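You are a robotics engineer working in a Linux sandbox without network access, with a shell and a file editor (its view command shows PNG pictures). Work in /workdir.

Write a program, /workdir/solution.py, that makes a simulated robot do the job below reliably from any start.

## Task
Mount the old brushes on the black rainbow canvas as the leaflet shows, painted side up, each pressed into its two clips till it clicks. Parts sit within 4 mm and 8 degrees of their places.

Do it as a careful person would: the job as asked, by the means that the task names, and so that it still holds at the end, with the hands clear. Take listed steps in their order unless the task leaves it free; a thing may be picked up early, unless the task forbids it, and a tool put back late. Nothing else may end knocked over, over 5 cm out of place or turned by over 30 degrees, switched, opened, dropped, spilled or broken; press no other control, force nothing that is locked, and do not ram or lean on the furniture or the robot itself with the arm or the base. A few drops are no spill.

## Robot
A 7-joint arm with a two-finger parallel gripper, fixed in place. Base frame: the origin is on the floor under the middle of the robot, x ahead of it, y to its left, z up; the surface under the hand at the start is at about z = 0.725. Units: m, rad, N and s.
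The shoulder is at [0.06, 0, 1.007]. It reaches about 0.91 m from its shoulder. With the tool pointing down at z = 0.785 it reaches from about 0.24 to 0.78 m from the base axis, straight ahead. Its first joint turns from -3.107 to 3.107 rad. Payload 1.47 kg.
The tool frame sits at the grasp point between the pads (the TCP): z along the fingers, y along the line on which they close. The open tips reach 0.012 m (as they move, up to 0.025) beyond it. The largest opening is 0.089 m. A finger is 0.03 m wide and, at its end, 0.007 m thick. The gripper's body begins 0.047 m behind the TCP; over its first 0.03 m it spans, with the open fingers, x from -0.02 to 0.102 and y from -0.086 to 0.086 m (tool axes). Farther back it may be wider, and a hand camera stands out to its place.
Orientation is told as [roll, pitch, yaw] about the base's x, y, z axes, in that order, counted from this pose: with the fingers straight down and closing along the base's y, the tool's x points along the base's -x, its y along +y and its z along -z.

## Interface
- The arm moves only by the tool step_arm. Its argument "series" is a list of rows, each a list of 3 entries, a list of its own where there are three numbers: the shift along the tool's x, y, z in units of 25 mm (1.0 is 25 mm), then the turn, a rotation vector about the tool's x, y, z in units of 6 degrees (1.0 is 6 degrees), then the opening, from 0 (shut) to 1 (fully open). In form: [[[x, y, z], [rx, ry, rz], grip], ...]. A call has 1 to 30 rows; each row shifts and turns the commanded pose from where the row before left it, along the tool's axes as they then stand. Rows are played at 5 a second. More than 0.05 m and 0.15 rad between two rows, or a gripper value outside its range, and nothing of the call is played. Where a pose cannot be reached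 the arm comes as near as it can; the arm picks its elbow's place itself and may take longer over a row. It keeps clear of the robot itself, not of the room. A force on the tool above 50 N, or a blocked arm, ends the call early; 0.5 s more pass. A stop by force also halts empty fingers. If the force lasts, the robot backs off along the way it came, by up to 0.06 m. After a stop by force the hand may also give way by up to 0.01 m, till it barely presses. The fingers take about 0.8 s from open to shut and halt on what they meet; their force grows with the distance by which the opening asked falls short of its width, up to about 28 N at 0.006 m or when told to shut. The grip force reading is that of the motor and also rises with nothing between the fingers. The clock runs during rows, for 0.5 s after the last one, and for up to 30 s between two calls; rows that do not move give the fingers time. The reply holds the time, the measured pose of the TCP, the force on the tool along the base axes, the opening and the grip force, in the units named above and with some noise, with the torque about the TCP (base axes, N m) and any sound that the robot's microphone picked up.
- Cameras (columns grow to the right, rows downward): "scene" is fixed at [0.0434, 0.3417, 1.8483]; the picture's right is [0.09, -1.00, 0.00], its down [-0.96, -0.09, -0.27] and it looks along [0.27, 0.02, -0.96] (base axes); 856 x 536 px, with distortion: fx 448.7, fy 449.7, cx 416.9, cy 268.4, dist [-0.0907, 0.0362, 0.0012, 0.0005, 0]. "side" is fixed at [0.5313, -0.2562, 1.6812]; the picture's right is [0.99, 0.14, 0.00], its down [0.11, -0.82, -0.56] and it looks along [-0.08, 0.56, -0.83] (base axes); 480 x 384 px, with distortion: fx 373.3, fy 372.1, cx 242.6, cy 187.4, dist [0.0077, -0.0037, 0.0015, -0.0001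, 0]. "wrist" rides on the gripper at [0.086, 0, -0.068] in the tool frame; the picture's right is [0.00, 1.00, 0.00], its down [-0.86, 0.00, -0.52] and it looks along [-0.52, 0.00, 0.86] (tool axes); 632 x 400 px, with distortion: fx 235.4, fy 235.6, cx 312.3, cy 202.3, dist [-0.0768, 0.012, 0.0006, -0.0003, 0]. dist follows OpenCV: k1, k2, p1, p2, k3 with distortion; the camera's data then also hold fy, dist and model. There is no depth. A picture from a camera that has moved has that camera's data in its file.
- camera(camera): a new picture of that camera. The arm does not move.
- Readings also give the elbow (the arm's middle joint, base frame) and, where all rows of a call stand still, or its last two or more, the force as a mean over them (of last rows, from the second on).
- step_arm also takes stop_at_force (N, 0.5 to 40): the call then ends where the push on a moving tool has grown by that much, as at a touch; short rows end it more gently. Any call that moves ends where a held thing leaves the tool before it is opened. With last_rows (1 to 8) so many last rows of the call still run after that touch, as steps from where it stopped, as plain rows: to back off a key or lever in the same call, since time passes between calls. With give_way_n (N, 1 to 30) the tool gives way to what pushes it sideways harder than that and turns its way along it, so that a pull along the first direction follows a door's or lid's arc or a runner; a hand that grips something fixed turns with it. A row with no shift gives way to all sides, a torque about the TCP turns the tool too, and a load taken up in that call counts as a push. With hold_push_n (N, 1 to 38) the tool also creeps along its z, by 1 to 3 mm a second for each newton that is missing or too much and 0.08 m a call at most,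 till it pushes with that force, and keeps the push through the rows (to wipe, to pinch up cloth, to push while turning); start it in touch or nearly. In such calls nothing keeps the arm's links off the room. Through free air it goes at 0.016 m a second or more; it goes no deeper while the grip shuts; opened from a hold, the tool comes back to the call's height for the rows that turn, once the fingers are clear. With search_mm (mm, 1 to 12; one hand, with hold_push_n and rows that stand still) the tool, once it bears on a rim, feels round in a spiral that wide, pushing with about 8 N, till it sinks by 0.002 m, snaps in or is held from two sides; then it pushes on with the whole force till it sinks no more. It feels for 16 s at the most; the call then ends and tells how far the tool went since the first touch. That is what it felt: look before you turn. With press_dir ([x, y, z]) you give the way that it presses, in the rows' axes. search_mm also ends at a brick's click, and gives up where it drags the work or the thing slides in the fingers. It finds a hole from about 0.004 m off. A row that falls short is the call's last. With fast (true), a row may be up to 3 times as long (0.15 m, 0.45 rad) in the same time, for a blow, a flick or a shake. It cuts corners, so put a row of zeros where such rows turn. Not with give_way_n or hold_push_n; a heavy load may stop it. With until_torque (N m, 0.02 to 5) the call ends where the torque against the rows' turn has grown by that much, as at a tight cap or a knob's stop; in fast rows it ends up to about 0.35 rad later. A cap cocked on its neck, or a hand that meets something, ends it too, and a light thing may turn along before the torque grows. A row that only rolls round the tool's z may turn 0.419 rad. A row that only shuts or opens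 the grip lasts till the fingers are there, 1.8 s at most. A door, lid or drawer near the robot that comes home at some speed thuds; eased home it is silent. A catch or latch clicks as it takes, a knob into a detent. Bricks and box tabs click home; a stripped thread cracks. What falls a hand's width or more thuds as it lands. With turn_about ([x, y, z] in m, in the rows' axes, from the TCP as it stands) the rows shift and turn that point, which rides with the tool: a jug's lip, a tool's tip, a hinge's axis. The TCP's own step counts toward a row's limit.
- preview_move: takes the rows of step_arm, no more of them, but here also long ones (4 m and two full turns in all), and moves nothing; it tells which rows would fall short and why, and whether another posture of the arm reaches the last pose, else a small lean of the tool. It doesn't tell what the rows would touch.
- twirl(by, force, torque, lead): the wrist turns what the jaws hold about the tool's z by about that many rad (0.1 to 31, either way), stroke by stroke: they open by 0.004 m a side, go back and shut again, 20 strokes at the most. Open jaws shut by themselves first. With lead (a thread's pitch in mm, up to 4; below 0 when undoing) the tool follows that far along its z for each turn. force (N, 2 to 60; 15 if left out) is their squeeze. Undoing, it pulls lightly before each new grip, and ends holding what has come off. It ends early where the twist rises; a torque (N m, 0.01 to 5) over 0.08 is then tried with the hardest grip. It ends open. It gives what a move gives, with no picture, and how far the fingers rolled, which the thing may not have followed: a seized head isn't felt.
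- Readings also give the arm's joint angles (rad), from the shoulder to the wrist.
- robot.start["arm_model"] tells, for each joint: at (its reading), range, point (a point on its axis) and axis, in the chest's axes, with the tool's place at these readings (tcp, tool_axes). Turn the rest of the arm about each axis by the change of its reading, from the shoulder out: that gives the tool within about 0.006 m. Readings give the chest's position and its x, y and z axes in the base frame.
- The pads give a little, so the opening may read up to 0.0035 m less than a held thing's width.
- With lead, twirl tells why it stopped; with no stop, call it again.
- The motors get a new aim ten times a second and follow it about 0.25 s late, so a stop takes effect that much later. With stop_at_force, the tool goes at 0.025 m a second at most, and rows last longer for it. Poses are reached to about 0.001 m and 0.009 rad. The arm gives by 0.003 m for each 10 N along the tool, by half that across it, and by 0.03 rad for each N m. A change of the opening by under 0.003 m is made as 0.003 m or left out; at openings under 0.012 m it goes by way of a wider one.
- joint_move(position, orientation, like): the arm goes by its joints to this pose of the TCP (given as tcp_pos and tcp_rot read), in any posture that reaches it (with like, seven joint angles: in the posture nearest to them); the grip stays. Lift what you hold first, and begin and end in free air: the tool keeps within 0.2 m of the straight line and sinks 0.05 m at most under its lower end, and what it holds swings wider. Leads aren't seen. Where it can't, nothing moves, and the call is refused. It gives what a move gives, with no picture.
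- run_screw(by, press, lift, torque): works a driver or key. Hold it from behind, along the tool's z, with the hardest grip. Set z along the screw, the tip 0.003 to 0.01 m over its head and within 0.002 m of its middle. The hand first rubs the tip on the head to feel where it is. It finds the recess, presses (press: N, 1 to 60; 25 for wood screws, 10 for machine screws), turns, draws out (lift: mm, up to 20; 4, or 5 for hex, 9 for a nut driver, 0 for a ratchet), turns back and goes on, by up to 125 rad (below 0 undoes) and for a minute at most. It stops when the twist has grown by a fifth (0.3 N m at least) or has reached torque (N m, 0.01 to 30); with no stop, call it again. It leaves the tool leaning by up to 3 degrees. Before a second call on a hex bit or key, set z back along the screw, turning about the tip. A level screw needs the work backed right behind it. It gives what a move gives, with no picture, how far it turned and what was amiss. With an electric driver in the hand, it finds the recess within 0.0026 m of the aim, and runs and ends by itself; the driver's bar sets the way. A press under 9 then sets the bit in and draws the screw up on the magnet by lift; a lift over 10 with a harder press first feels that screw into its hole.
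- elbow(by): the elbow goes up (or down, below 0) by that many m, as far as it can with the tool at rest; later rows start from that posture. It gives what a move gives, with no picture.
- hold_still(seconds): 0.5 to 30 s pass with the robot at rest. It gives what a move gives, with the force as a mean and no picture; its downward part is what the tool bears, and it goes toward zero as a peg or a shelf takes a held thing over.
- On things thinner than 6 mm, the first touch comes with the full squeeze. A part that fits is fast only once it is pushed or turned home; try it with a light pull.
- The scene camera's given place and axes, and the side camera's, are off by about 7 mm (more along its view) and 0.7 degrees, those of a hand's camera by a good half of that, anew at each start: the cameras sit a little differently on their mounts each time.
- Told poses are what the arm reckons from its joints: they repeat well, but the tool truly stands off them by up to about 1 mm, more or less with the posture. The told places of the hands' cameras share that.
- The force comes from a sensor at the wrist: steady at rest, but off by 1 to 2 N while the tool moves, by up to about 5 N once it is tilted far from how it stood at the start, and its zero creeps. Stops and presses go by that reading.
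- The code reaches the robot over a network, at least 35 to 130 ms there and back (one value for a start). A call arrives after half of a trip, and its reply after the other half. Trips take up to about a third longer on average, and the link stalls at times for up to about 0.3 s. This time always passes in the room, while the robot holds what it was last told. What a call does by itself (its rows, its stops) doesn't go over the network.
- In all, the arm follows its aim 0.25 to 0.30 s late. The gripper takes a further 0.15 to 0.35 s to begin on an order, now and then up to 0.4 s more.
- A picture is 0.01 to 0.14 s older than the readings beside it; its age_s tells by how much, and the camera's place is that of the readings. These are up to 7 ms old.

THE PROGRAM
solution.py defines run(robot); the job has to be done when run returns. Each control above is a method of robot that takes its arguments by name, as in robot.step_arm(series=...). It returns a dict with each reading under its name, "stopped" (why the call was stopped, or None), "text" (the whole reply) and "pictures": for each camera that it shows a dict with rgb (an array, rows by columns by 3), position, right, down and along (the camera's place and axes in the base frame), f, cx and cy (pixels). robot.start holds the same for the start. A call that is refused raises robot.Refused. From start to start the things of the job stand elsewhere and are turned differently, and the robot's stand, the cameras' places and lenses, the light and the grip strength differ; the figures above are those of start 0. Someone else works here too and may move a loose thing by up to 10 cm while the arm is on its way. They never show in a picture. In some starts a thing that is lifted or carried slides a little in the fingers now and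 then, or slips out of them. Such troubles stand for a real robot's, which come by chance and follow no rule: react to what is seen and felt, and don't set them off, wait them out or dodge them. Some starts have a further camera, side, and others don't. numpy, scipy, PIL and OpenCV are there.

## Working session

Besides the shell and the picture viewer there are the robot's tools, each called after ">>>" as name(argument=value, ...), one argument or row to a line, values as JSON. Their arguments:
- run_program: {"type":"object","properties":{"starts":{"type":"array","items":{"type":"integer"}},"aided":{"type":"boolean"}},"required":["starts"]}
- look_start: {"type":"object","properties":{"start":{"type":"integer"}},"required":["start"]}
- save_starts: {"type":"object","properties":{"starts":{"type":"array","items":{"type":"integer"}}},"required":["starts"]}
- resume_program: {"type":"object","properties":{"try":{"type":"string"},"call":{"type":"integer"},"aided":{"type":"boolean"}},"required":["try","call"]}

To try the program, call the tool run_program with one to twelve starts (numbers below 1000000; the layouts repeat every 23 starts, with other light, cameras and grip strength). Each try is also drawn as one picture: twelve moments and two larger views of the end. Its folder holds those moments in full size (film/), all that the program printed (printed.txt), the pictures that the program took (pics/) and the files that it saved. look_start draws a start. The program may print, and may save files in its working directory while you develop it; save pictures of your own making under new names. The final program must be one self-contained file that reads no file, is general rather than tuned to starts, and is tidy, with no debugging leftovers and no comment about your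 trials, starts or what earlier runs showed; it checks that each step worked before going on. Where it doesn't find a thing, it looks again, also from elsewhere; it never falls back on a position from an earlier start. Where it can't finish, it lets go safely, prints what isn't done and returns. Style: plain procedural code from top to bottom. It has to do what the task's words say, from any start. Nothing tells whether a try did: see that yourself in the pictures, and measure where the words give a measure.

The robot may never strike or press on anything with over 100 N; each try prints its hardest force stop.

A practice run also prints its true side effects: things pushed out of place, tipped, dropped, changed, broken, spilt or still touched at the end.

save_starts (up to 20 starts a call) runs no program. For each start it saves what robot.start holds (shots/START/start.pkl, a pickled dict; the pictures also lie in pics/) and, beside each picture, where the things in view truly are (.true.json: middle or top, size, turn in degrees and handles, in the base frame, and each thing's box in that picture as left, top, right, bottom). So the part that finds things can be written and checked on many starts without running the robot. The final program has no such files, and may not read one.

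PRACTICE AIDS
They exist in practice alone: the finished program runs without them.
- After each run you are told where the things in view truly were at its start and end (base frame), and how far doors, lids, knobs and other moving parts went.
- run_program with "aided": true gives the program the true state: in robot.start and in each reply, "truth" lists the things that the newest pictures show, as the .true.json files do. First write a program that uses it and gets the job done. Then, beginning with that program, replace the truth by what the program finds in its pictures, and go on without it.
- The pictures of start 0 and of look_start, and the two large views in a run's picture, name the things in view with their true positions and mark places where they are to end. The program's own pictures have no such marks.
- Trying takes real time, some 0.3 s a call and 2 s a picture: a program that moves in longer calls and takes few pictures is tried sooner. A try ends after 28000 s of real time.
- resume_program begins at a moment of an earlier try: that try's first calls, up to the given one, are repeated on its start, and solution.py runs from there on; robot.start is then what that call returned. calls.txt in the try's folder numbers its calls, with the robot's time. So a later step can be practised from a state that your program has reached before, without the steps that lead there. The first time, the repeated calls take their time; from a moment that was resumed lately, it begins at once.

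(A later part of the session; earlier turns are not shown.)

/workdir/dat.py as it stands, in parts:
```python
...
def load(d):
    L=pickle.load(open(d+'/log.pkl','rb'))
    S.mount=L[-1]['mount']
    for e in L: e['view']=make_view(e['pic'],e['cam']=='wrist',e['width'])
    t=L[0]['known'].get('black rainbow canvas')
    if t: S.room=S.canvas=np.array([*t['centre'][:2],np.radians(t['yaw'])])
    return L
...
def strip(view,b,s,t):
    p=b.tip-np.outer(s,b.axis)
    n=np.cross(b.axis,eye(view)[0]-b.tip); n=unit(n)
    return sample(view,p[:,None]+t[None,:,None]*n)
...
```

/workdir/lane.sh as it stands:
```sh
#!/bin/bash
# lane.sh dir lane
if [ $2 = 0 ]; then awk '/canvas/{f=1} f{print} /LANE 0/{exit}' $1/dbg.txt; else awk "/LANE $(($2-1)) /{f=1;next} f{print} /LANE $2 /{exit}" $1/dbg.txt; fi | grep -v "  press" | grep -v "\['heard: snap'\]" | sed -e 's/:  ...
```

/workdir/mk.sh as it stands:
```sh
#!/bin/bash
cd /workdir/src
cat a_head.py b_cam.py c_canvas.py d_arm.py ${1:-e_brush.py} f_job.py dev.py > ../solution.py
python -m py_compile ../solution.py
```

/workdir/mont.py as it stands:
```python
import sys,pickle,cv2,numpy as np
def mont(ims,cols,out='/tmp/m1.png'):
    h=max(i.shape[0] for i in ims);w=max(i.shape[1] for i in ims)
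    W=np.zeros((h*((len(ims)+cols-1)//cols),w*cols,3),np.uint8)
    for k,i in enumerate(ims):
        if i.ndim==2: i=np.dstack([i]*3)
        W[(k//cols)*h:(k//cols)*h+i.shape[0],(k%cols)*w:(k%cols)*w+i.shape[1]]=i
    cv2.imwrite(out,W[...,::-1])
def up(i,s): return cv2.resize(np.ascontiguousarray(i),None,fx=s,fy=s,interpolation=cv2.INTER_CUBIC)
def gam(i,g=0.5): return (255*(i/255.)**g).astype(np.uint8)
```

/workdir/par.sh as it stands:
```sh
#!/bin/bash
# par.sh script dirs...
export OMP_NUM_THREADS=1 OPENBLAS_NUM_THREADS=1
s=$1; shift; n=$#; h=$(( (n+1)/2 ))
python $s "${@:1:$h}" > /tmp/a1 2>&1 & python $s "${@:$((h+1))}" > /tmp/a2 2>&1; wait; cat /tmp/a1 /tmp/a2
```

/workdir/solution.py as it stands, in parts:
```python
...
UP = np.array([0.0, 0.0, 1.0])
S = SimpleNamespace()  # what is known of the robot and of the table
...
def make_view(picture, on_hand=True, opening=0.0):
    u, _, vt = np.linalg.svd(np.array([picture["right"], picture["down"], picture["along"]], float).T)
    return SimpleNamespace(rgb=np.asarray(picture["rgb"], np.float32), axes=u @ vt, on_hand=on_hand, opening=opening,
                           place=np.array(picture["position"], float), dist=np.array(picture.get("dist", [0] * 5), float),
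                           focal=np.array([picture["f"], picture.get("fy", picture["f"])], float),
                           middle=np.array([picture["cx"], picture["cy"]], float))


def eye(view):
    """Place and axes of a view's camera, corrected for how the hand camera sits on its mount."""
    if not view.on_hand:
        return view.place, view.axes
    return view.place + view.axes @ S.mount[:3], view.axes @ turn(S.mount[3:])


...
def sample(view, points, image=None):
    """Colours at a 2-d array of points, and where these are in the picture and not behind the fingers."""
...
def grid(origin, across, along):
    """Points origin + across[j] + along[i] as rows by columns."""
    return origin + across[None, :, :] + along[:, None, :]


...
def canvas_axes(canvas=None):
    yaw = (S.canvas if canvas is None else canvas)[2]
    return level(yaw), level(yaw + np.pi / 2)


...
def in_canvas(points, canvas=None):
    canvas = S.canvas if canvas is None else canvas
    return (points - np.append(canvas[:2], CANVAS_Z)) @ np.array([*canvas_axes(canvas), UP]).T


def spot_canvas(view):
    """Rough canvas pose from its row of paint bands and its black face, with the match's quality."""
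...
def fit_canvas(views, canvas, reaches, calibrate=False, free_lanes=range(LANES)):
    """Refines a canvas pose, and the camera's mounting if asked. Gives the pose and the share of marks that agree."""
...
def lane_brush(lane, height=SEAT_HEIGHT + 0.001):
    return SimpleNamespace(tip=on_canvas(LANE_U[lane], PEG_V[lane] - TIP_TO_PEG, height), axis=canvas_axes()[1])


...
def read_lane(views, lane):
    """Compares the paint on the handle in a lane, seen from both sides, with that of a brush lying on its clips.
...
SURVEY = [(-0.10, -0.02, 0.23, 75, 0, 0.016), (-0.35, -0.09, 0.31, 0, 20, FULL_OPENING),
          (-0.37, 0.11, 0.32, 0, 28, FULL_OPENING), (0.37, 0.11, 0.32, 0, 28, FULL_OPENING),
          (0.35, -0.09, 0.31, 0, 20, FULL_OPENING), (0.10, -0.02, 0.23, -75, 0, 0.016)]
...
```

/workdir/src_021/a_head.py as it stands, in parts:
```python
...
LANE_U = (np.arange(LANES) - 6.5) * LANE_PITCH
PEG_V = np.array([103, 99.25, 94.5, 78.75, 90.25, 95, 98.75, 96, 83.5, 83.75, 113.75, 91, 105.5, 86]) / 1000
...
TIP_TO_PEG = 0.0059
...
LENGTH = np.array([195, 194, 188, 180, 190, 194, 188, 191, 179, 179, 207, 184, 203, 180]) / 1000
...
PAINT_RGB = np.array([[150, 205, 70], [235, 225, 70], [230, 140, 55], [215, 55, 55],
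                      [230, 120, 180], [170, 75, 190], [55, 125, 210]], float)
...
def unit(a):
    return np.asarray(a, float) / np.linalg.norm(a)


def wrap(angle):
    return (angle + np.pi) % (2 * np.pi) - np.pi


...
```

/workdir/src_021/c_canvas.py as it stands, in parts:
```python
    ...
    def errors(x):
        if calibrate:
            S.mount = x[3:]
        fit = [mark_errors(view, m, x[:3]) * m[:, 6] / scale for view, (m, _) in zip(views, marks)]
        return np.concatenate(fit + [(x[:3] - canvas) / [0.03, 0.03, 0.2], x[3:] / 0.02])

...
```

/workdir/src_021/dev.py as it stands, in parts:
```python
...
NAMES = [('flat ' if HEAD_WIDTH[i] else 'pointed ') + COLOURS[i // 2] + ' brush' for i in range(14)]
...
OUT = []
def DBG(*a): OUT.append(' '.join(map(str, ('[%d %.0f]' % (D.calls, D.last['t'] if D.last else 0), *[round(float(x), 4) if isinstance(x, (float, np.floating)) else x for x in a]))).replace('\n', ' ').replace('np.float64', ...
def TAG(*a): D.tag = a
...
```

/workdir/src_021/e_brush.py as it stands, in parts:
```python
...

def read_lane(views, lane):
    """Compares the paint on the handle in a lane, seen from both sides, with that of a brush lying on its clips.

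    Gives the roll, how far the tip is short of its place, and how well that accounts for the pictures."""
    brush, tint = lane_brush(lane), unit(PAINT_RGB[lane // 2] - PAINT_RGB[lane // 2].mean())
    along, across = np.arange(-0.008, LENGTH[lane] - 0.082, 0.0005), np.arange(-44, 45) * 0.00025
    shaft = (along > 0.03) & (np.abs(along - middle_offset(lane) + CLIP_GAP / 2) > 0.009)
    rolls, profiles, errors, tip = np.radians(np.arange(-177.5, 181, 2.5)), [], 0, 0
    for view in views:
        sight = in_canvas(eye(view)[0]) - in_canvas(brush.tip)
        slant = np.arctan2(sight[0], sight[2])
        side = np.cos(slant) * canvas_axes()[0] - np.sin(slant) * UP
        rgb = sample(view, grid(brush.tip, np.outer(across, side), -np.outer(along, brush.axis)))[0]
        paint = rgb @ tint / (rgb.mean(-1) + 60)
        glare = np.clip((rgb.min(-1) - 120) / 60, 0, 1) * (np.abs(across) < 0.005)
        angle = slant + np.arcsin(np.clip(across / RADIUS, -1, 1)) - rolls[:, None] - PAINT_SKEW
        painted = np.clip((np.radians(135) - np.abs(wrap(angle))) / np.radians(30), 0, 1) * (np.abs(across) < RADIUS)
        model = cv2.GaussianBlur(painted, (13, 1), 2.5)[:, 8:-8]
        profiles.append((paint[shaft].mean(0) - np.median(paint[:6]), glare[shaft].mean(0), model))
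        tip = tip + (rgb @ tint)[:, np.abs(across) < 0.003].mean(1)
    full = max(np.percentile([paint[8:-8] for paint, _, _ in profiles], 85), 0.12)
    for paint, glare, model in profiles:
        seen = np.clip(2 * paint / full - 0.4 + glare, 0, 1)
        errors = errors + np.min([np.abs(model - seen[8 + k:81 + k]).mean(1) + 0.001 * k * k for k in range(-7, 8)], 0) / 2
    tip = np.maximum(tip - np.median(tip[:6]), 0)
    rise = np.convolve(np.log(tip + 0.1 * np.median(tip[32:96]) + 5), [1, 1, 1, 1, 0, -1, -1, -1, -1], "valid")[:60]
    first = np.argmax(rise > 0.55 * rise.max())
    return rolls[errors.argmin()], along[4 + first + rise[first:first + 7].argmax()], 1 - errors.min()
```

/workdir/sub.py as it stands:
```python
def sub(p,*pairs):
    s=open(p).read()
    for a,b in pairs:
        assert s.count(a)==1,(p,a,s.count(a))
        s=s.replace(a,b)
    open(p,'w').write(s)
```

View /workdir/runs/023_start135/film.png

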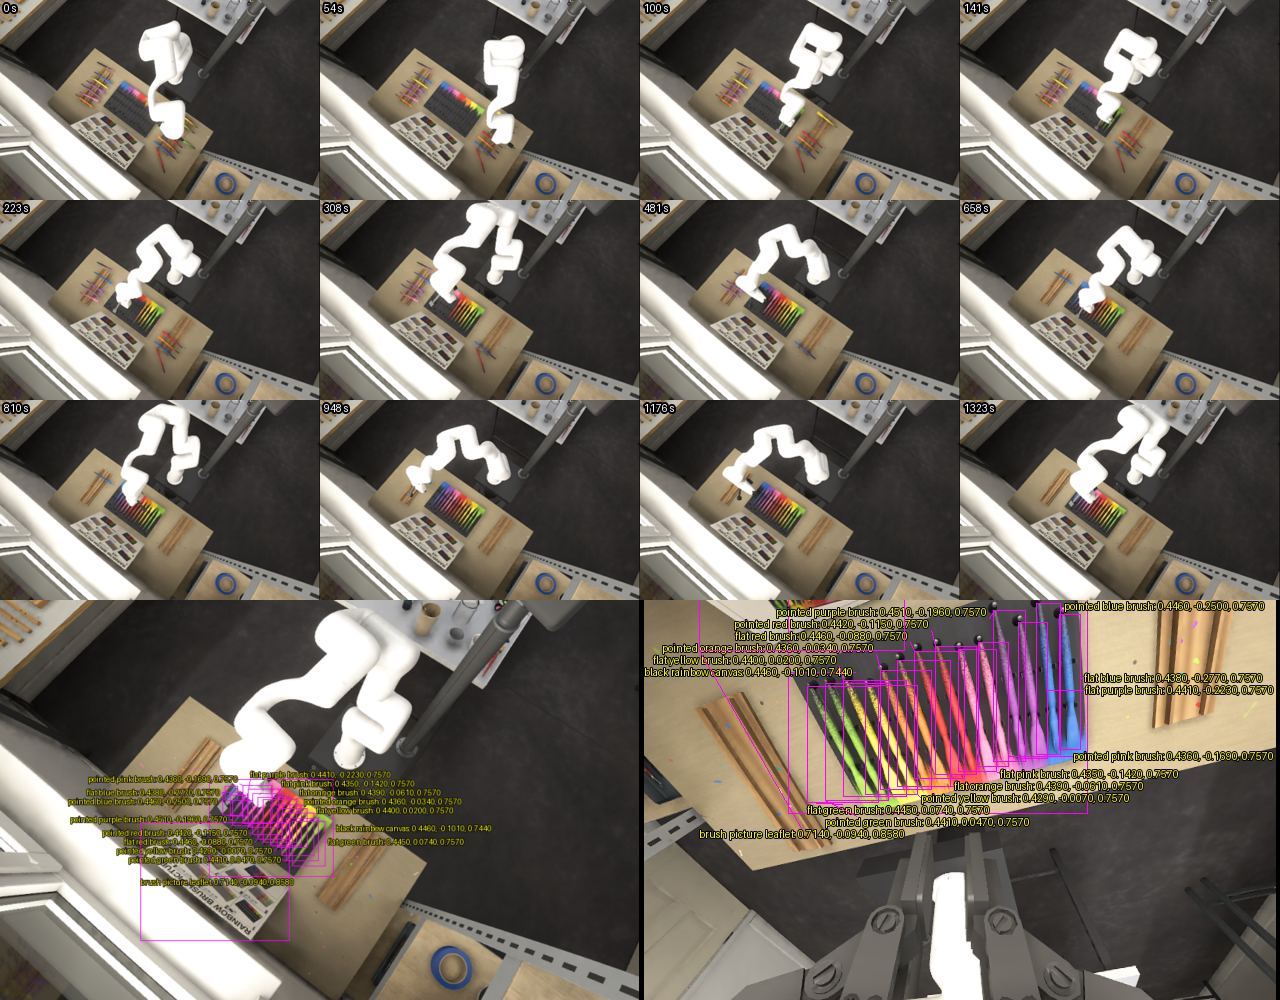

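```bash
cd /workdir && cat > picl.py <<'E'
import sys,glob,json,numpy as np,cv2
d=sys.argv[1]
calls=[l.split() for l in open(d+'/calls.txt') if l.strip().endswith('camera')]
fs=sorted(glob.glob(d+'/pics/*.png'),key=lambda f:int(f.split('/')[-1].split('_')[0]))
fs=fs[len(fs)-len(calls):]
if len(sys.argv)==4:
    for c,f in zip(calls,fs):
        p=json.load(open(f[:-3]+'json'))['position']
        if float(sys.argv[2])<=float(c[1])<=float(sys.argv[3]) and p[2]<0.96: print(c[0]+'@'+c[1][:-2],'(%.2f %.2f %.2f)'%tuple(p),end=' | ')
else:
    want=sys.argv[2].split(',');T=[]
    for c,f in zip(calls,fs):
        if c[0] in want:
            im=cv2.resize(cv2.imread(f),None,fx=0.72,fy=0.72,interpolation=cv2.INTER_AREA);cv2.putText(im,c[0]+' '+c[1]+'s',(4,18),0,0.6,(0,0,255),2);T.append(im)
    while len(T)%3:T.append(0*T[0])
    cv2.imwrite('/tmp/m1.png',np.vstack([np.hstack(T[i:i+3]) for i in range(0,len(T),3)]))
E
python picl.py runs/023_start135 600 1330
```

```text
407@604 (0.54 -0.23 0.91) | 414@612 (0.54 -0.10 0.88) | 416@615 (0.54 -0.35 0.88) | 431@635 (0.47 0.34 0.92) | 433@637 (0.57 0.36 0.88) | 437@644 (0.57 0.34 0.84) | 440@649 (0.55 -0.26 0.91) | 447@658 (0.56 -0.13 0.88) | 449@661 (0.56 -0.38 0.88) | 460@678 (0.55 -0.13 0.88) | 462@681 (0.56 -0.38 0.88) | 474@700 (0.55 -0.13 0.88) | 476@703 (0.56 -0.38 0.88) | 487@719 (0.55 -0.13 0.88) | 489@722 (0.56 -0.38 0.88) | 514@761 (0.55 -0.13 0.88) | 516@764 (0.56 -0.38 0.88) | 527@780 (0.55 -0.13 0.88) | 529@782 (0.56 -0.38 0.88) | 561@842 (0.51 -0.36 0.93) | 563@844 (0.52 -0.26 0.91) | 586@885 (0.51 -0.35 0.93) | 588@887 (0.53 -0.26 0.91) | 597@899 (0.60 -0.25 0.84) | 600@902 (0.54 -0.25 0.91) | 607@911 (0.56 -0.13 0.88) | 609@914 (0.56 -0.38 0.88) | 629@944 (0.56 -0.13 0.88) | 631@947 (0.56 -0.38 0.88) | 642@964 (0.55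 -0.13 0.88) | 644@967 (0.56 -0.38 0.88) | 655@984 (0.55 -0.13 0.88) | 657@987 (0.56 -0.38 0.88) | 682@1026 (0.55 -0.13 0.88) | 684@1029 (0.56 -0.38 0.88) | 709@1077 (0.52 -0.15 0.93) | 711@1078 (0.57 -0.18 0.94) | 713@1080 (0.58 -0.25 0.89) | 715@1085 (0.30 -0.54 0.92) | 731@1116 (0.55 -0.16 0.93) | 733@1118 (0.55 -0.25 0.90) | 738@1125 (0.53 -0.25 0.85) | 741@1128 (0.54 -0.25 0.91) | 748@1137 (0.55 -0.13 0.88) | 750@1140 (0.56 -0.38 0.88) | 770@1171 (0.55 -0.13 0.88) | 772@1174 (0.56 -0.38 0.88) | 783@1190 (0.55 -0.13 0.88) | 785@1193 (0.56 -0.38 0.88) | 801@1217 (0.55 -0.13 0.88) | 803@1220 (0.56 -0.38 0.88) | 814@1237 (0.55 -0.12 0.88) | 816@1240 (0.56 -0.38 0.88) | 827@1256 (0.55 -0.13 0.88) | 829@1259 (0.56 -0.38 0.88) | 840@1271 (0.55 -0.13 0.88) | 842@1274 (0.56 -0.37 0.88) | 849@1286 (0.31 -0.55 0.92) | 851@1288 (0.41 -0.56 0.89) | 855@1294 (0.41 -0.56 0.84) | 858@1299 (0.54 -0.28 0.91) | 865@1308 (0.53 -0.15 0.88) | 867@1311 (0.53 -0.40 0.88) | 
```

```bash
cd /workdir && python picl.py runs/023_start135 437,440,447,460,474,487,514,527,563,607,738,842
```

```text
(no output)
```

View /tmp/m1.png

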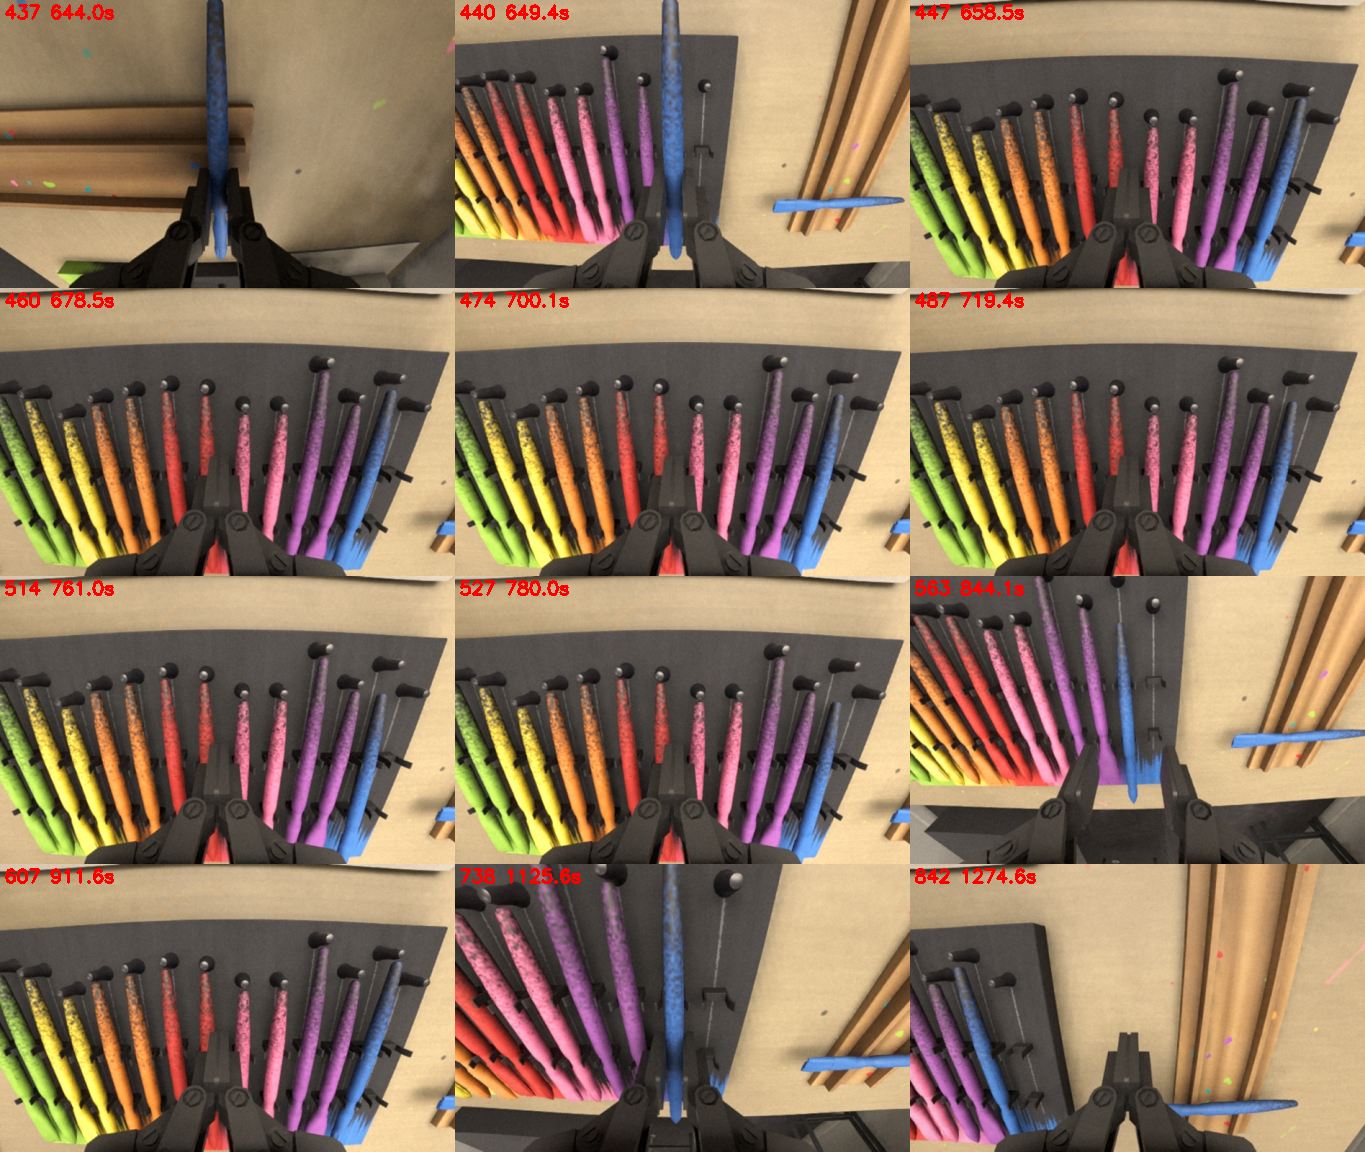

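```bash
cd /workdir && cat > rp.py <<'E'
import sys,glob,json,numpy as np,cv2
from solution import *
np.set_printoptions(precision=1,suppress=True,linewidth=200)
def views_of(d):
    calls=[l.split() for l in open(d+'/calls.txt') if l.strip().endswith('camera')]
    fs=sorted(glob.glob(d+'/pics/*.png'),key=lambda f:int(f.split('/')[-1].split('_')[0]));fs=fs[len(fs)-len(calls):]
    def get(f,op=0.0):
        p=json.load(open(f[:-3]+'json'));p['rgb']=cv2.imread(f)[...,::-1].copy();return make_view(p,True,op)
    S.mount=np.zeros(6)
    sv=[get(f,o) for f,o in zip(fs[1:8],[0.016]+[s[5] for s in SURVEY])]
    c=fit_canvas(sv[:1],spot_canvas(sv[0])[0],[0.024,0.016,0.01])[0]
    S.canvas,share=fit_canvas(sv,c,[0.022,0.016,0.01,0.006,0.003,0.003],True);S.room=S.canvas
    return {int(c[0]):(lambda f=f:get(f)) for c,f in zip(calls,fs)},share
if __name__=='__main__':
    V,share=views_of('runs/023_start135');print(share);T=[]
    for c in (447,460,474,487,514,527,607,629,642,655,682,748,770,783,801,814,827,840):
        vs=[V[c](),V[c+2]()]
        S.canvas,share=fit_canvas(vs,S.canvas,(0.016,0.01,0.005,0.003),free_lanes=[13])
        r,s,m=read_lane(vs,12);print(c,'roll %.1f short %.1f match %.2f share %.2f'%(np.degrees(r),s*1000,m,share))
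        b=lane_brush(12);row=[]
        for v in vs:
            sight=in_canvas(eye(v)[0])-in_canvas(b.tip);sl=np.arctan2(sight[0],sight[2]);side=np.cos(sl)*canvas_axes()[0]-np.sin(sl)*UP
            row.append(sample(v,grid(b.tip,np.outer(np.arange(-30,31)*0.00025,side),-np.outer(np.arange(-0.016,0.05,0.00025),b.axis)))[0])
        im=np.clip(np.hstack(row)*1.8,0,255).astype(np.uint8)[...,::-1].copy();y=int((s+0.016)/0.00025)
        cv2.line(im,(0,y),(12,y),(0,0,255));cv2.line(im,(110,64),(122,64),(0,255,0));cv2.putText(im,str(c),(2,255),0,0.4,(0,255,255));T.append(im)
    cv2.imwrite('/tmp/m1.png',np.vstack([np.hstack(T[:9]),np.hstack(T[9:])]))
E
python rp.py
```

```text
0.9493908153701968
447 roll 5.0 short -5.0 match 0.98 share 0.88
460 roll 2.5 short -5.0 match 0.98 share 0.89
474 roll -2.5 short -4.5 match 0.97 share 0.91
487 roll -12.5 short -5.5 match 0.95 share 0.93
514 roll 5.0 short -5.0 match 0.95 share 0.94
527 roll 10.0 short -5.0 match 0.95 share 0.91
607 roll -25.0 short -5.0 match 0.95 share 0.88
629 roll 5.0 short -5.0 match 0.98 share 0.89
642 roll 5.0 short -5.0 match 0.98 share 0.91
655 roll -7.5 short -5.0 match 0.97 share 0.94
682 roll 37.5 short -5.5 match 0.95 share 0.92
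748 roll 80.0 short -5.0 match 0.96 share 0.93
770 roll 40.0 short -5.0 match 0.97 share 0.93
783 roll 15.0 short 8.5 match 0.92 share 0.91
801 roll 2.5 short -5.0 match 0.99 share 0.93
814 roll 2.5 short -5.0 match 0.99 share 0.91
827 roll 2.5 short -4.5 match 0.99 share 0.93
840 roll 2.5 short -5.0 match 0.98 share 0.91
```

View /tmp/m1.png

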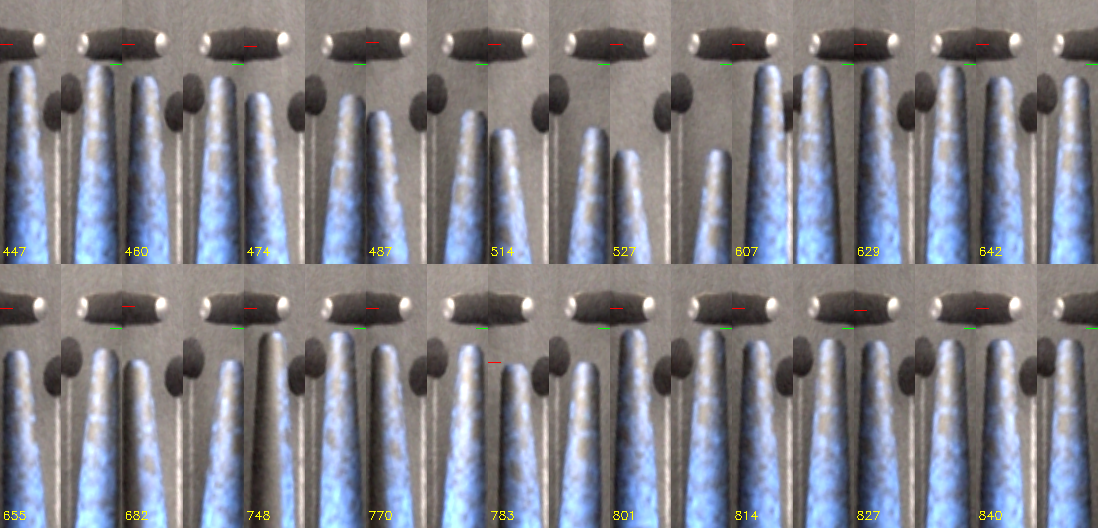

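```bash
cd /workdir && ./mk.sh && cat > v45.py <<'E'
from dat import *
import rp
def strips(views,lane):
    b=lane_brush(lane);out=[]
    along,across=np.arange(-0.008,0.05,0.0005),np.arange(-44,45)*0.00025
    for v in views:
        sight=in_canvas(eye(v)[0])-in_canvas(b.tip);sl=np.arctan2(sight[0],sight[2]);side=np.cos(sl)*canvas_axes()[0]-np.sin(sl)*UP
        out.append(sample(v,grid(b.tip,np.outer(across,side),-np.outer(along,b.axis)))[0])
    return np.array(out)
R=[]
for d in sys.argv[1:]:
    if d.endswith('135'):
        V,_=rp.views_of(d)
        for c,t in zip((447,460,474,487,514,527,607,629,642,655,682,748,770,783,801,814,827,840),(0.3,3,7,11.5,16,21.5,0.3,0.7,3,5.2,8,1,4,8.5,0.3,3,2.7,3)):
            vs=[V[c](),V[c+2]()];S.canvas,_=fit_canvas(vs,S.canvas,(0.016,0.01,0.005,0.003),free_lanes=[13])
            r=read_lane(vs,12);R.append(dict(d=d,call=c,lane=12,true=t,old=r[1]*1000,roll=r[0],s=strips(vs,12)))
        continue
    try: L=load(d)
    except Exception: continue
    for i,e in enumerate(L[:-2]):
        if e['tag'][0]=='lane' and L[i+1]['tag']==e['tag'] and L[i+1]['call']==e['call']+2:
            lane=e['tag'][1];S.canvas=L[i+2]['canvas'];K=L[i+1]['known'];t=K[NAMES[lane]];cv=K['black rainbow canvas']
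            p=in_canvas(np.array(t['centre']));vs=[e['view'],L[i+1]['view']];r=read_lane(vs,lane)
            if abs(p[0]-LANE_U[lane])<0.004 and np.linalg.norm(S.canvas[:2]-cv['centre'][:2])<0.004 and r[2]>0.83 and abs(wrap(np.radians(t['yaw']-cv['yaw'])))<2:
                R.append(dict(d=d,call=e['call'],lane=lane,true=(PEG_V[lane]-TIP_TO_PEG-LENGTH[lane]/2-p[1])*1000,old=r[1]*1000,roll=r[0],s=strips(vs,lane)))
pickle.dump(R,open('/tmp/tips_%s.pkl'%sys.argv[1].split('/')[-1],'wb'));print(len(R))
E
rm -f /tmp/tips_*; ./par.sh v45.py runs/016_* runs/017_* runs/019_* runs/020_* runs/023_start135
```

```text
235
244
```

>>> run_program(
  starts=[135],
  aided=true,
)

```text
start 135: the program ran to its end; ended at 1131 s after 764 calls; force stops 0; side effects: none; picture: runs/024_start135/film.png
truly, at the start (base frame, m): black rainbow canvas middle [0.45, -0.112, 0.744], turned -90.0 degrees; flat green brush middle [0.331, 0.27, 0.749], turned -3.0 degrees; pointed green brush middle [0.429, 0.341, 0.742], turned 3.0 degrees; flat yellow brush middle [0.285, 0.269, 0.749], turned -3.0 degrees; pointed yellow brush middle [0.451, -0.46, 0.749], turned -178.0 degrees; pointed orange brush middle [0.635, -0.46, 0.749], turned -178.0 degrees; flat orange brush middle [0.515, 0.258, 0.749], turned -3.0 degrees; flat red brush middle [0.469, 0.258, 0.749], turned -3.0 degrees; pointed red brush middle [0.638, 0.274, 0.731], turned -36.0 degrees; flat pink brush middle [0.587, -0.45, 0.75], turned -169.0 degrees; pointed pink brush middle [0.314, -0.518, 0.731], turned 8.0 degrees; pointed purple brush middle [0.543, -0.471, 0.749], turned -178.0 degrees; flat purple brush middle [0.497, -0.465, 0.749], turned -178.0 degrees; pointed blue brush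 middle [0.561, 0.256, 0.749], turned -3.0 degrees; flat blue brush middle [0.405, -0.466, 0.749], turned -178.0 degrees; brush rest middle [0.423, 0.265, 0.735], turned -93.0 degrees
truly, at the end (base frame, m): black rainbow canvas middle [0.443, -0.105, 0.744], turned -90.0 degrees; flat green brush middle [0.444, 0.07, 0.757], turned -90.0 degrees; pointed green brush middle [0.44, 0.043, 0.757], turned -90.0 degrees; flat yellow brush middle [0.439, 0.016, 0.757], turned -90.0 degrees; pointed yellow brush middle [0.427, -0.011, 0.757], turned -90.0 degrees; pointed orange brush middle [0.433, -0.038, 0.757], turned -91.0 degrees; flat orange brush middle [0.436, -0.065, 0.757], turned -90.0 degrees; flat red brush middle [0.443, -0.092, 0.757], turned -90.0 degrees; pointed red brush middle [0.438, -0.119, 0.757], turned -90.0 degrees; flat pink brush middle [0.432, -0.146, 0.757], turned -90.0 degrees; pointed pink brush middle [0.432, -0.173, 0.757], turned -90.0 degrees; pointed purple brush middle [0.447, -0.2, 0.757], turned -90.0 degrees; flat purple brush middle [0.436, -0.227, 0.757], turned -90.0 degrees; pointed blue brush middle [0.441, -0.254, 0.757], turned -90.0 degrees; flat blue brush middle [0.433, -0.281, 0.757], turned -90.0 degrees; brush picture leaflet middle [0.714, -0.094, 0.858], turned -89.0 degrees
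```

```bash
cd /workdir && ./lane.sh runs/024_start135 12 | grep "inspect\|pressed\|regrip\|truth in lane\|LANE\|loose" | uniq -f2 | cut -c1-90 | head -40; cat > v46.py <<'E'
import glob,pickle,numpy as np
from solution import *
np.set_printoptions(precision=1,suppress=True,linewidth=200)
R=sum((pickle.load(open(f,'rb')) for f in glob.glob('/tmp/tips_*')),[])
along,across=np.arange(-0.008,0.05,0.0005),np.arange(-44,45)*0.00025
def new(r,floor=0.1,half=0.003,frac=0.55,skip=7,k0=4):
    tip=0
    for rgb in r['s']:
        ground=np.median(rgb[:24].reshape(-1,3),0)
        core=rgb[:,np.abs(across)<half]
        shade=np.minimum(core@ground/(ground@ground),1)
        tip=tip+np.linalg.norm(core-shade[...,None]*ground,axis=-1).mean(1)/np.linalg.norm(ground)
    rise=np.convolve(np.log(tip+floor),[1,1,1,1,0,-1,-1,-1,-1],'valid')[skip:64]
    first=np.argmax(rise>frac*rise.max())
    return along[4+skip+first+rise[first:first+7].argmax()]*1000
def rep(name,est):
    e=np.array(est)-[r['true'] for r in R];bad=[(R[i]['d'][5:],R[i]['call'],R[i]['lane'],round(R[i]['true'],1),round(est[i],1)) for i in np.where(abs(e-np.median(e))>1.7)[0]]
    print(name,'med %.2f mad %.2f'%(np.median(e),np.median(abs(e-np.median(e)))),'bad',len(bad),str(bad[:5]).replace('np.float64',''))
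rep('old',[r['old'] for r in R])
for floor in (0.05,0.15,0.4):
    for frac in (0.55,0.8):
        rep(f'{floor} {frac}',[new(r,floor,frac=frac) for r in R])
E
python v46.py
```

```text
[455 657]   truth in lane [-0.5  0.3  1. ] 0.0 1
[457 660] inspect 0.0 -4.5 0.986 0.031
[461 668] regrip 0.0 0.0 -0.004
[468 677]   truth in lane [ 0.5 -1.7  1. ] 0.0 1
[470 680] inspect 2.5 -5.5 0.985 0.031
[474 687] regrip 0.0 0.0 -0.005
[481 696]   truth in lane [ 0.5 -1.7  1. ] 0.0 1
[483 700] inspect 5.0 -5.0 0.984 0.030
[487 707] regrip 0.0 0.0 -0.005
[494 716]   truth in lane [-0.5 -2.7  1. ] 0.0 1
[496 719] inspect 2.5 -5.0 0.984 0.027
[500 727] regrip 0.0 0.0 -0.005
[507 736]   truth in lane [ 0.5 -6.7  3. ] 1.0 13
[509 739] inspect -2.5 -5.5 0.964 0.025
[513 746] regrip 0.0 0.0 -0.005
[520 755]   truth in lane [  0.5 -11.7   4. ] 2.0 15
[522 758] inspect -10.0 -5.5 0.949 0.018
[531 773] regrip 0.0 0.58 -0.005
[540 788] regrip 0.0 0.0 0.0
[559 816] loose 6:0.97/0.25 6:0.59/-0.02
[584 860] loose 5:0.29/-0.00 6:0.97/0.25 6:0.59/-0.01 6:0.36/0.11 6:0.35/0.09
[607 899]   truth in lane [ 0.5 -0.7  3. ] 3.0 68
[609 902] inspect -67.5 -5.0 0.937 0.028
[613 910] regrip 0.0 0.58 -0.005
[622 924] regrip 0.0 0.58 0.0
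[631 938] regrip 0.0 0.0 0.0
[638 948]   truth in lane [ 0.5 -1.7  1. ] -4.0 71
[640 951] inspect -77.5 -5.0 0.943 0.027
[644 958] regrip 0.0 0.58 -0.005
[653 973] regrip 0.0 0.58 0.0
[662 987] regrip 0.0 0.0 0.0
[669 997]   truth in lane [ 0.5 -0.7  1. ] 0.0 1
[671 1000] inspect 5.0 -5.0 0.986 0.031
[675 1008] regrip 0.0 0.0 -0.005
[682 1018]   truth in lane [ 0.5 -3.7  1. ] 0.0 1
[684 1021] inspect 2.5 -5.0 0.983 0.029
[688 1029] regrip 0.0 0.0 -0.005
[695 1038]   truth in lane [-0.5 -3.7  1. ] 0.0 1
[697 1041] inspect 0.0 -5.5 0.985 0.031
[701 1048] regrip 0.0 0.0 -0.005
old med 0.08 mad 0.63 bad 44 [('016_start25', 242, 8, (-1.9), (0.5)), ('016_start25', 310, 10, (-1.1), (1.0)), ('016_start27', 36, 0, (1.9), (-0.5)), ('016_start27', 64, 1, (1.7), (0.0)), ('016_start27', 91, 2, (1.2), (-0.5))]
0.05 0.55 med -0.39 mad 0.57 bad 19 [('016_start25', 242, 8, (-1.9), (-0.5)), ('016_start25', 310, 10, (-1.1), (0.5)), ('016_start27', 36, 0, (1.9), (-1.0)), ('016_start27', 64, 1, (1.7), (-0.5)), ('016_start35', 146, 4, (4.1), (-1.0))]
0.05 0.8 med -0.39 mad 0.57 bad 19 [('016_start25', 242, 8, (-1.9), (-0.5)), ('016_start25', 310, 10, (-1.1), (0.5)), ('016_start27', 36, 0, (1.9), (-1.0)), ('016_start27', 64, 1, (1.7), (-0.5)), ('016_start35', 146, 4, (4.1), (-1.0))]
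0.15 0.55 med -0.30 mad 0.60 bad 20 [('016_start25', 242, 8, (-1.9), (-0.5)), ('016_start25', 310, 10, (-1.1), (1.0)), ('016_start27', 36, 0, (1.9), (-0.5)), ('016_start27', 64, 1, (1.7), (-0.5)), ('016_start35', 146, 4, (4.1), (-1.0))]
0.15 0.8 med -0.30 mad 0.60 bad 19 [('016_start25', 242, 8, (-1.9), (-0.5)), ('016_start25', 310, 10, (-1.1), (1.0)), ('016_start27', 36, 0, (1.9), (-0.5)), ('016_start27', 64, 1, (1.7), (-0.5)), ('016_start39', 91, 1, (1.8), (-0.5))]
0.4 0.55 med -0.21 mad 0.58 bad 23 [('016_start25', 310, 10, (-1.1), (1.0)), ('016_start25', 336, 11, (-1.7), (0.0)), ('016_start27', 36, 0, (1.9), (-0.5)), ('016_start27', 64, 1, (1.7), (-0.5)), ('016_start39', 80, 1, (1.0), (-1.0))]
0.4 0.8 med -0.21 mad 0.58 bad 23 [('016_start25', 310, 10, (-1.1), (1.0)), ('016_start25', 336, 11, (-1.7), (0.0)), ('016_start27', 36, 0, (1.9), (-0.5)), ('016_start27', 64, 1, (1.7), (-0.5)), ('016_start39', 80, 1, (1.0), (-1.0))]
```

```bash
cd /workdir && python clean.py >/dev/null && md5sum solution.py && sed -i '/^for floor in/,$d' v46.py && cat >> v46.py <<'E'
T=[]
for name,est in(('old',[r['old'] for r in R]),('new',[new(r,0.15,frac=0.65) for r in R])):
    e=np.array(est)-[r['true'] for r in R];print(name,[(k,int((abs(e)>k).sum())) for k in(1.7,2.5,3.5)],'of',len(R),'values',dict(zip(*[x.tolist() for x in np.unique(np.clip(np.round(est),-3,3),return_counts=True)])))
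print('135:',[(r['true'],round(float(x),1)) for r,x in zip(R,est) if r['d'].endswith('135')])
for i in np.argsort(-abs(e))[:18]:
    r=R[i];im=np.clip(np.hstack([s[:,14:-14] for s in r['s']])*1.5,0,255).astype(np.uint8)[...,::-1];im=cv2.resize(im,None,fx=1.1,fy=2.4)
    for val,col,x in((est[i],(0,0,255),0),(r['true'],(0,255,0),120),(r['old'],(255,0,0),60)):
        y=int((val+8)*2*2.4);cv2.line(im,(x,y),(x+14,y),col,2)
    cv2.putText(im,r['d'][5:].replace('_start','-')+' %d'%r['call'],(2,270),0,0.4,(0,255,255));T.append(im)
cv2.imwrite('/tmp/m1.png',np.vstack([np.hstack(T[:9]),np.hstack(T[9:])]))
E
python v46.py | tail -3
```

```text
63610a682323954254cff21e4a0ea752  solution.py
old [(1.7, 42), (2.5, 21), (3.5, 20)] of 479 values {-3.0: 20, -2.0: 3, -1.0: 6, -0.0: 304, 1.0: 110, 2.0: 31, 3.0: 5}
new [(1.7, 36), (2.5, 5), (3.5, 1)] of 479 values {-1.0: 88, -0.0: 325, 1.0: 45, 2.0: 4, 3.0: 17}
135: [(0.3, 0.0), (3, 3.0), (7, 8.0), (11.5, 12.0), (16, 16.5), (21.5, 21.5), (0.3, 0.0), (0.7, 0.0), (3, 3.0), (5.2, 5.5), (8, 8.5), (1, 0.5), (4, 4.5), (8.5, 8.5), (0.3, 0.0), (3, 3.0), (2.7, 3.0), (3, 3.0)]
```

View /tmp/m1.png

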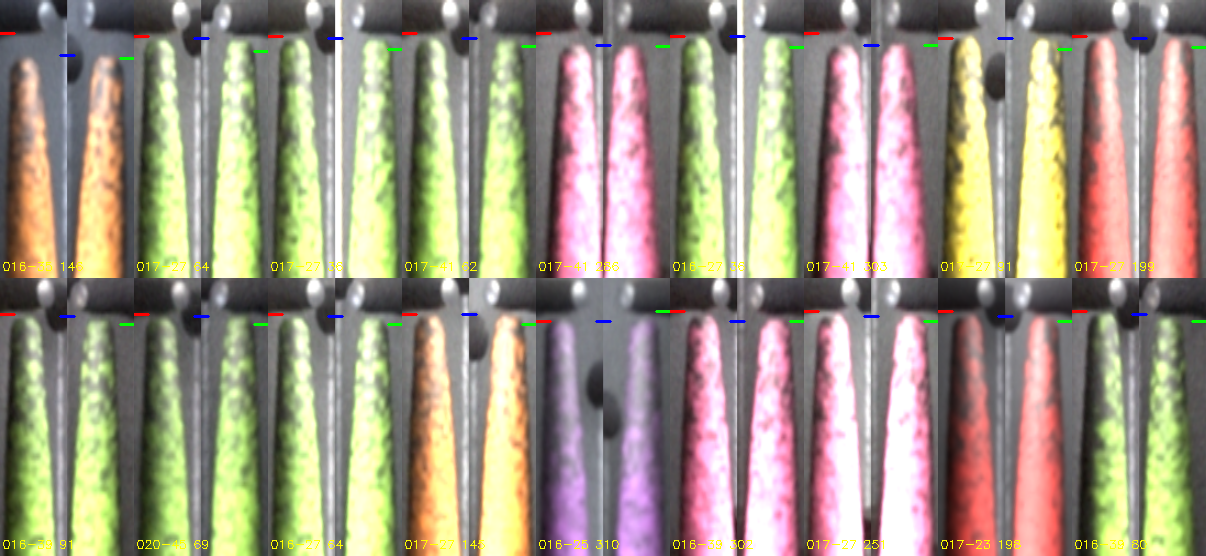

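```bash
cd /workdir && sed -i '/^T=\[\]/,$d' v46.py && cat >> v46.py <<'E'
def var(r,mode,floor=0.15,frac=0.6,skip=7):
    tip=0;tint=unit(PAINT_RGB[r['lane']//2]-PAINT_RGB[r['lane']//2].mean())
    for rgb in r['s']:
        ground=np.percentile(rgb[:22].reshape(-1,3),70 if mode!='A' else 50,axis=0)
        core=rgb[:,np.abs(across)<0.003];shade=core@ground/(ground@ground)
        if mode=='A': tip=tip+np.maximum(((core-shade[...,None]*ground)@tint).mean(1),0)/np.linalg.norm(ground)
        if mode=='B': tip=tip+np.linalg.norm(core-np.minimum(shade,1)[...,None]*ground,axis=-1).mean(1)/np.linalg.norm(ground)
        if mode=='C': tip=tip+np.linalg.norm(core-shade[...,None]*ground,axis=-1).mean(1)/np.linalg.norm(ground)
        if mode=='D': tip=tip+np.linalg.norm(core-np.minimum(shade,1.15)[...,None]*ground,axis=-1).mean(1)/np.linalg.norm(ground)
    rise=np.convolve(np.log(tip+floor),[1,1,1,1,0,-1,-1,-1,-1],'valid')[skip:64]
    first=np.argmax(rise>frac*rise.max())
    return along[4+skip+first+rise[first:first+7].argmax()]*1000
ref=np.array([r['true'] if r['d'].endswith('135') else r['old'] for r in R])
for mode in 'ABCD':
    for floor in (0.04,0.1,0.2):
        est=np.array([var(r,mode,floor) for r in R]);e=est-ref
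        print(mode,floor,'mean %.2f sd %.2f'%(e.mean(),e.std()),[(R[i]['d'][5:],R[i]['call'],float(round(R[i]['true'],1)),float(round(ref[i],1)),float(round(est[i],1))) for i in np.where(abs(e)>1.6)[0]][:5],int((abs(e)>1.6).sum()))
E
python v46.py | tail -12 | cut -c1-260
```

```text
A 0.04 mean -0.07 sd 0.50 [('020_start47', 385, 0.9, -5.0, 0.5), ('020_start47', 416, 0.0, -4.5, 0.0), ('020_start47', 442, 1.0, -4.5, 1.0)] 3
A 0.1 mean 0.06 sd 0.50 [('017_start41', 315, -0.6, -1.5, 0.5), ('020_start47', 385, 0.9, -5.0, 0.5), ('020_start47', 416, 0.0, -4.5, 0.0), ('020_start47', 442, 1.0, -4.5, 1.0)] 4
A 0.2 mean 0.15 sd 0.50 [('017_start41', 274, -1.2, -2.0, 0.0), ('017_start41', 315, -0.6, -1.5, 0.5), ('020_start47', 385, 0.9, -5.0, 0.5), ('020_start47', 416, 0.0, -4.5, 0.0), ('020_start47', 442, 1.0, -4.5, 1.0)] 5
B 0.04 mean -0.17 sd 0.55 [('020_start47', 385, 0.9, -5.0, 0.5), ('020_start47', 416, 0.0, -4.5, 0.0), ('020_start47', 442, 1.0, -4.5, 1.0)] 3
B 0.1 mean -0.09 sd 0.55 [('020_start47', 385, 0.9, -5.0, 0.5), ('020_start47', 416, 0.0, -4.5, 0.0), ('020_start47', 442, 1.0, -4.5, 1.0)] 3
B 0.2 mean -0.00 sd 0.54 [('020_start47', 385, 0.9, -5.0, 0.5), ('020_start47', 416, 0.0, -4.5, 0.0), ('020_start47', 442, 1.0, -4.5, 1.0)] 3
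C 0.04 mean -0.02 sd 0.50 [('020_start47', 385, 0.9, -5.0, 0.5), ('020_start47', 416, 0.0, -4.5, 0.0), ('020_start47', 442, 1.0, -4.5, 1.0)] 3
C 0.1 mean 0.09 sd 0.49 [('020_start47', 385, 0.9, -5.0, 0.5), ('020_start47', 416, 0.0, -4.5, 0.0), ('020_start47', 442, 1.0, -4.5, 1.0)] 3
C 0.2 mean 0.16 sd 0.50 [('016_start39', 485, 1.4, 0.5, 2.5), ('020_start47', 385, 0.9, -5.0, 0.5), ('020_start47', 416, 0.0, -4.5, 0.0), ('020_start47', 442, 1.0, -4.5, 1.0)] 4
D 0.04 mean -0.01 sd 0.51 [('020_start47', 385, 0.9, -5.0, 0.5), ('020_start47', 416, 0.0, -4.5, 0.0), ('020_start47', 442, 1.0, -4.5, 1.0)] 3
D 0.1 mean 0.09 sd 0.51 [('020_start47', 385, 0.9, -5.0, 0.5), ('020_start47', 416, 0.0, -4.5, 0.0), ('020_start47', 442, 1.0, -4.5, 1.0)] 3
D 0.2 mean 0.15 sd 0.51 [('020_start47', 385, 0.9, -5.0, 0.5), ('020_start47', 416, 0.0, -4.5, 0.0), ('020_start47', 442, 1.0, -4.5, 1.0)] 3
```

```bash
cd /workdir && python - <<'E'
from sub import sub
sub('src/e_brush.py',
('''def read_lane(views, lane):''','''def find_tip(strips, along):
    """Where a handle's tip begins, past the peg: at the first clear departure from the canvas's own hue."""
    paint = 0.06
    for rgb in strips:
        ground = np.percentile(rgb[:22].reshape(-1, 3), 70, axis=0)
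        middle = rgb[:, 33:-33] / np.linalg.norm(ground)
        paint = paint + np.linalg.norm(np.cross(middle, unit(ground)), axis=-1).mean(1)
    rise = np.convolve(np.log(paint), [1, 1, 1, 1, 0, -1, -1, -1, -1], "valid")[7:64]
    first = np.argmax(rise > 0.6 * rise.max())
    return along[11 + first + rise[first:first + 7].argmax()]


def read_lane(views, lane):'''),
("rolls, profiles, errors, tip = np.radians(np.arange(-177.5, 181, 2.5)), [], 0, 0","rolls, strips, profiles, errors = np.radians(np.arange(-177.5, 181, 2.5)), [], [], 0"),
("        tip = tip + (rgb @ tint)[:, np.abs(across) < 0.003].mean(1)\n","        strips.append(rgb)\n"),
('''    tip = np.maximum(tip - np.median(tip[:6]), 0)
    rise = np.convolve(np.log(tip + 0.1 * np.median(tip[32:96]) + 5), [1, 1, 1, 1, 0, -1, -1, -1, -1], "valid")[:60]
    first = np.argmax(rise > 0.55 * rise.max())
    return rolls[errors.argmin()], along[4 + first + rise[first:first + 7].argmax()], 1 - errors.min()
''','''    return rolls[errors.argmin()], find_tip(strips, along), 1 - errors.min()
'''))
E
python clean.py; sed -i '/^for mode in/,$d' v46.py; cat >> v46.py <<'E'
est=np.array([find_tip(r['s'],along)*1000 for r in R]);e=est-ref;print('find_tip mean %.2f sd %.2f'%(e.mean(),e.std()),[(R[i]['d'][5:],float(ref[i]),float(est[i].round(1))) for i in np.where(abs(e)>1.6)[0]])
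E
python v46.py | tail -1; awk -F'[][ ]' '$2>=559 && $2<=600' runs/024_start135/dbg.txt | grep -v "track\|leaflet" | cut -c1-150; grep -h -B9 "pressed False" runs/0{17,19,20,24}_*/dbg.txt | head -11 | cut -c1-130
```

```text
undefined set()
S set only set() S never set set()
1408 lines; longest 125 over 130: 0
find_tip mean 0.02 sd 0.49 [('020_start47', -4.999999999999997, 0.5), ('020_start47', -4.499999999999997, 0.0), ('020_start47', -4.499999999999997, 1.0)]
[559 816] loose 6:0.97/0.25 6:0.59/-0.02
[561 826] side 0.7166 -0.0961 -0.0158 err [-2.7 -0.5  4.7] z0.7657 p-0.7 t66
[563 828] hover 0.6013 -0.1194 err [-1.3  0.4  3.3] z0.7643 p-2.8 t66 0.9797
[563 828] grip (offset=(0.10335), aside=0, opening=0.017, blocked=(0.11239310439261765), cost=(3.0), pitch=(0.0), roll=(0.0))
[565 833] down short 0.0244 low 34.233 err [-0.142  0.232 -0.024] [0.2 0.6 0.6] [-0.3    0.271 -0.298  2.299  0.091  0.621 -0.667]
[566 834] shut 0.0177 [-2.2 -1.1  0.4] [-0.232  0.232  0.18 ]
[567 836]   pull [-0.3  0.5 -0.2] [ 0.1  1.8 -6.2]
[584 860] loose 5:0.29/-0.00 6:0.97/0.25 6:0.59/-0.01 6:0.36/0.11 6:0.35/0.09
[586 871] side 0.7292 -0.1249 -0.0076 err [-3.6  1.3  0.5] z0.7615 p-3.0 t66
[588 873] hover 0.6008 -0.119 err [-1.4 -0.1  3.1] z0.7641 p-3.5 t66 0.9833
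[588 873] grip (offset=(0.05235), aside=0, opening=0.017, blocked=(0.051944943815393094), cost=(19.567088101318365), pitch=(0.0), roll=(0.0))
[590 877]   > step_arm stopped in row 9: the force on the tool changed by as much as was aske ["stopped in row 9: the force on the tool changed by as 
[590 877] down short 7.244 low 37.9118 err [-0.041  0.926 -7.244] [-0.3  1.1  0.8] [-0.565  0.367  0.026  2.115 -0.065  0.71  -0.49 ]
[592 879] grip (offset=(0.09534999999999999), aside=0, opening=0.017, blocked=(0.10429437570341436), cost=(30.111022305473774), pitch=(0.0), roll=(0.0
[594 883] down short -0.2503 low 32.9158 err [ 0.131 -0.207  0.25 ] [0.  0.9 0. ] [-0.593  0.284  0.003  2.258 -0.056  0.654 -0.541]
[595 885] shut 0.0127 [-0.6 -1.   0. ] [-0.168  0.094  0.268]
[596 886]   pull [0.1 1.  0. ] [ 0.1  0.9 -0.4]
[597 886]   truth in hand shut [ 1.294 -0.801 -1.017] 68
[600 890]   truth in hand carry [ 0.456  0.018 -0.848] 68
[600 890]   likeness 0.9566 868
[166 248]   press [-1.352  0.278 -3.   ] [ 0.344 -0.477  0.4  ] [ 0.1 -0.9  4.8] False
[167 249]   press [-2.468  0.42  -5.5  ] [ 0.344 -0.377  0.2  ] [-1.5 -0.6 11. ] False
[168 250]   press [-3.744  0.592 -8.   ] [ 0.244 -0.377  0.1  ] [-1.6 -0.2 14.7] False
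[169 251]   press [ -5.031   0.804 -10.5  ] [ 0.244 -0.377  0.   ] [-2.4  0.4 20.5] False
[170 252]   press [ -6.397   1.076 -13.   ] [ 0.144 -0.377  0.   ] [-0.6  0.8 23.8] False
[171 252]   press [ -7.584   1.388 -15.5  ] [ 0.144 -0.377 -0.1  ] [-0.5 -0.7 27.4] False
[172 253]   press [ -8.76   1.55 -18.  ] [ 0.144 -0.377 -0.1  ] [-1.6 -0.1 33.5] False
[173 254]   press [-10.046   1.772 -20.5  ] [ 0.144 -0.377 -0.1  ] [-1.7  0.3 37.3] False
[174 255]   press [-11.343   2.034 -23.   ] [ 0.144 -0.277 -0.2  ] [-0.7  0.9 42.2] False
[175 256] pressed False 42.2 [0.  0.1 0. ]
--
```

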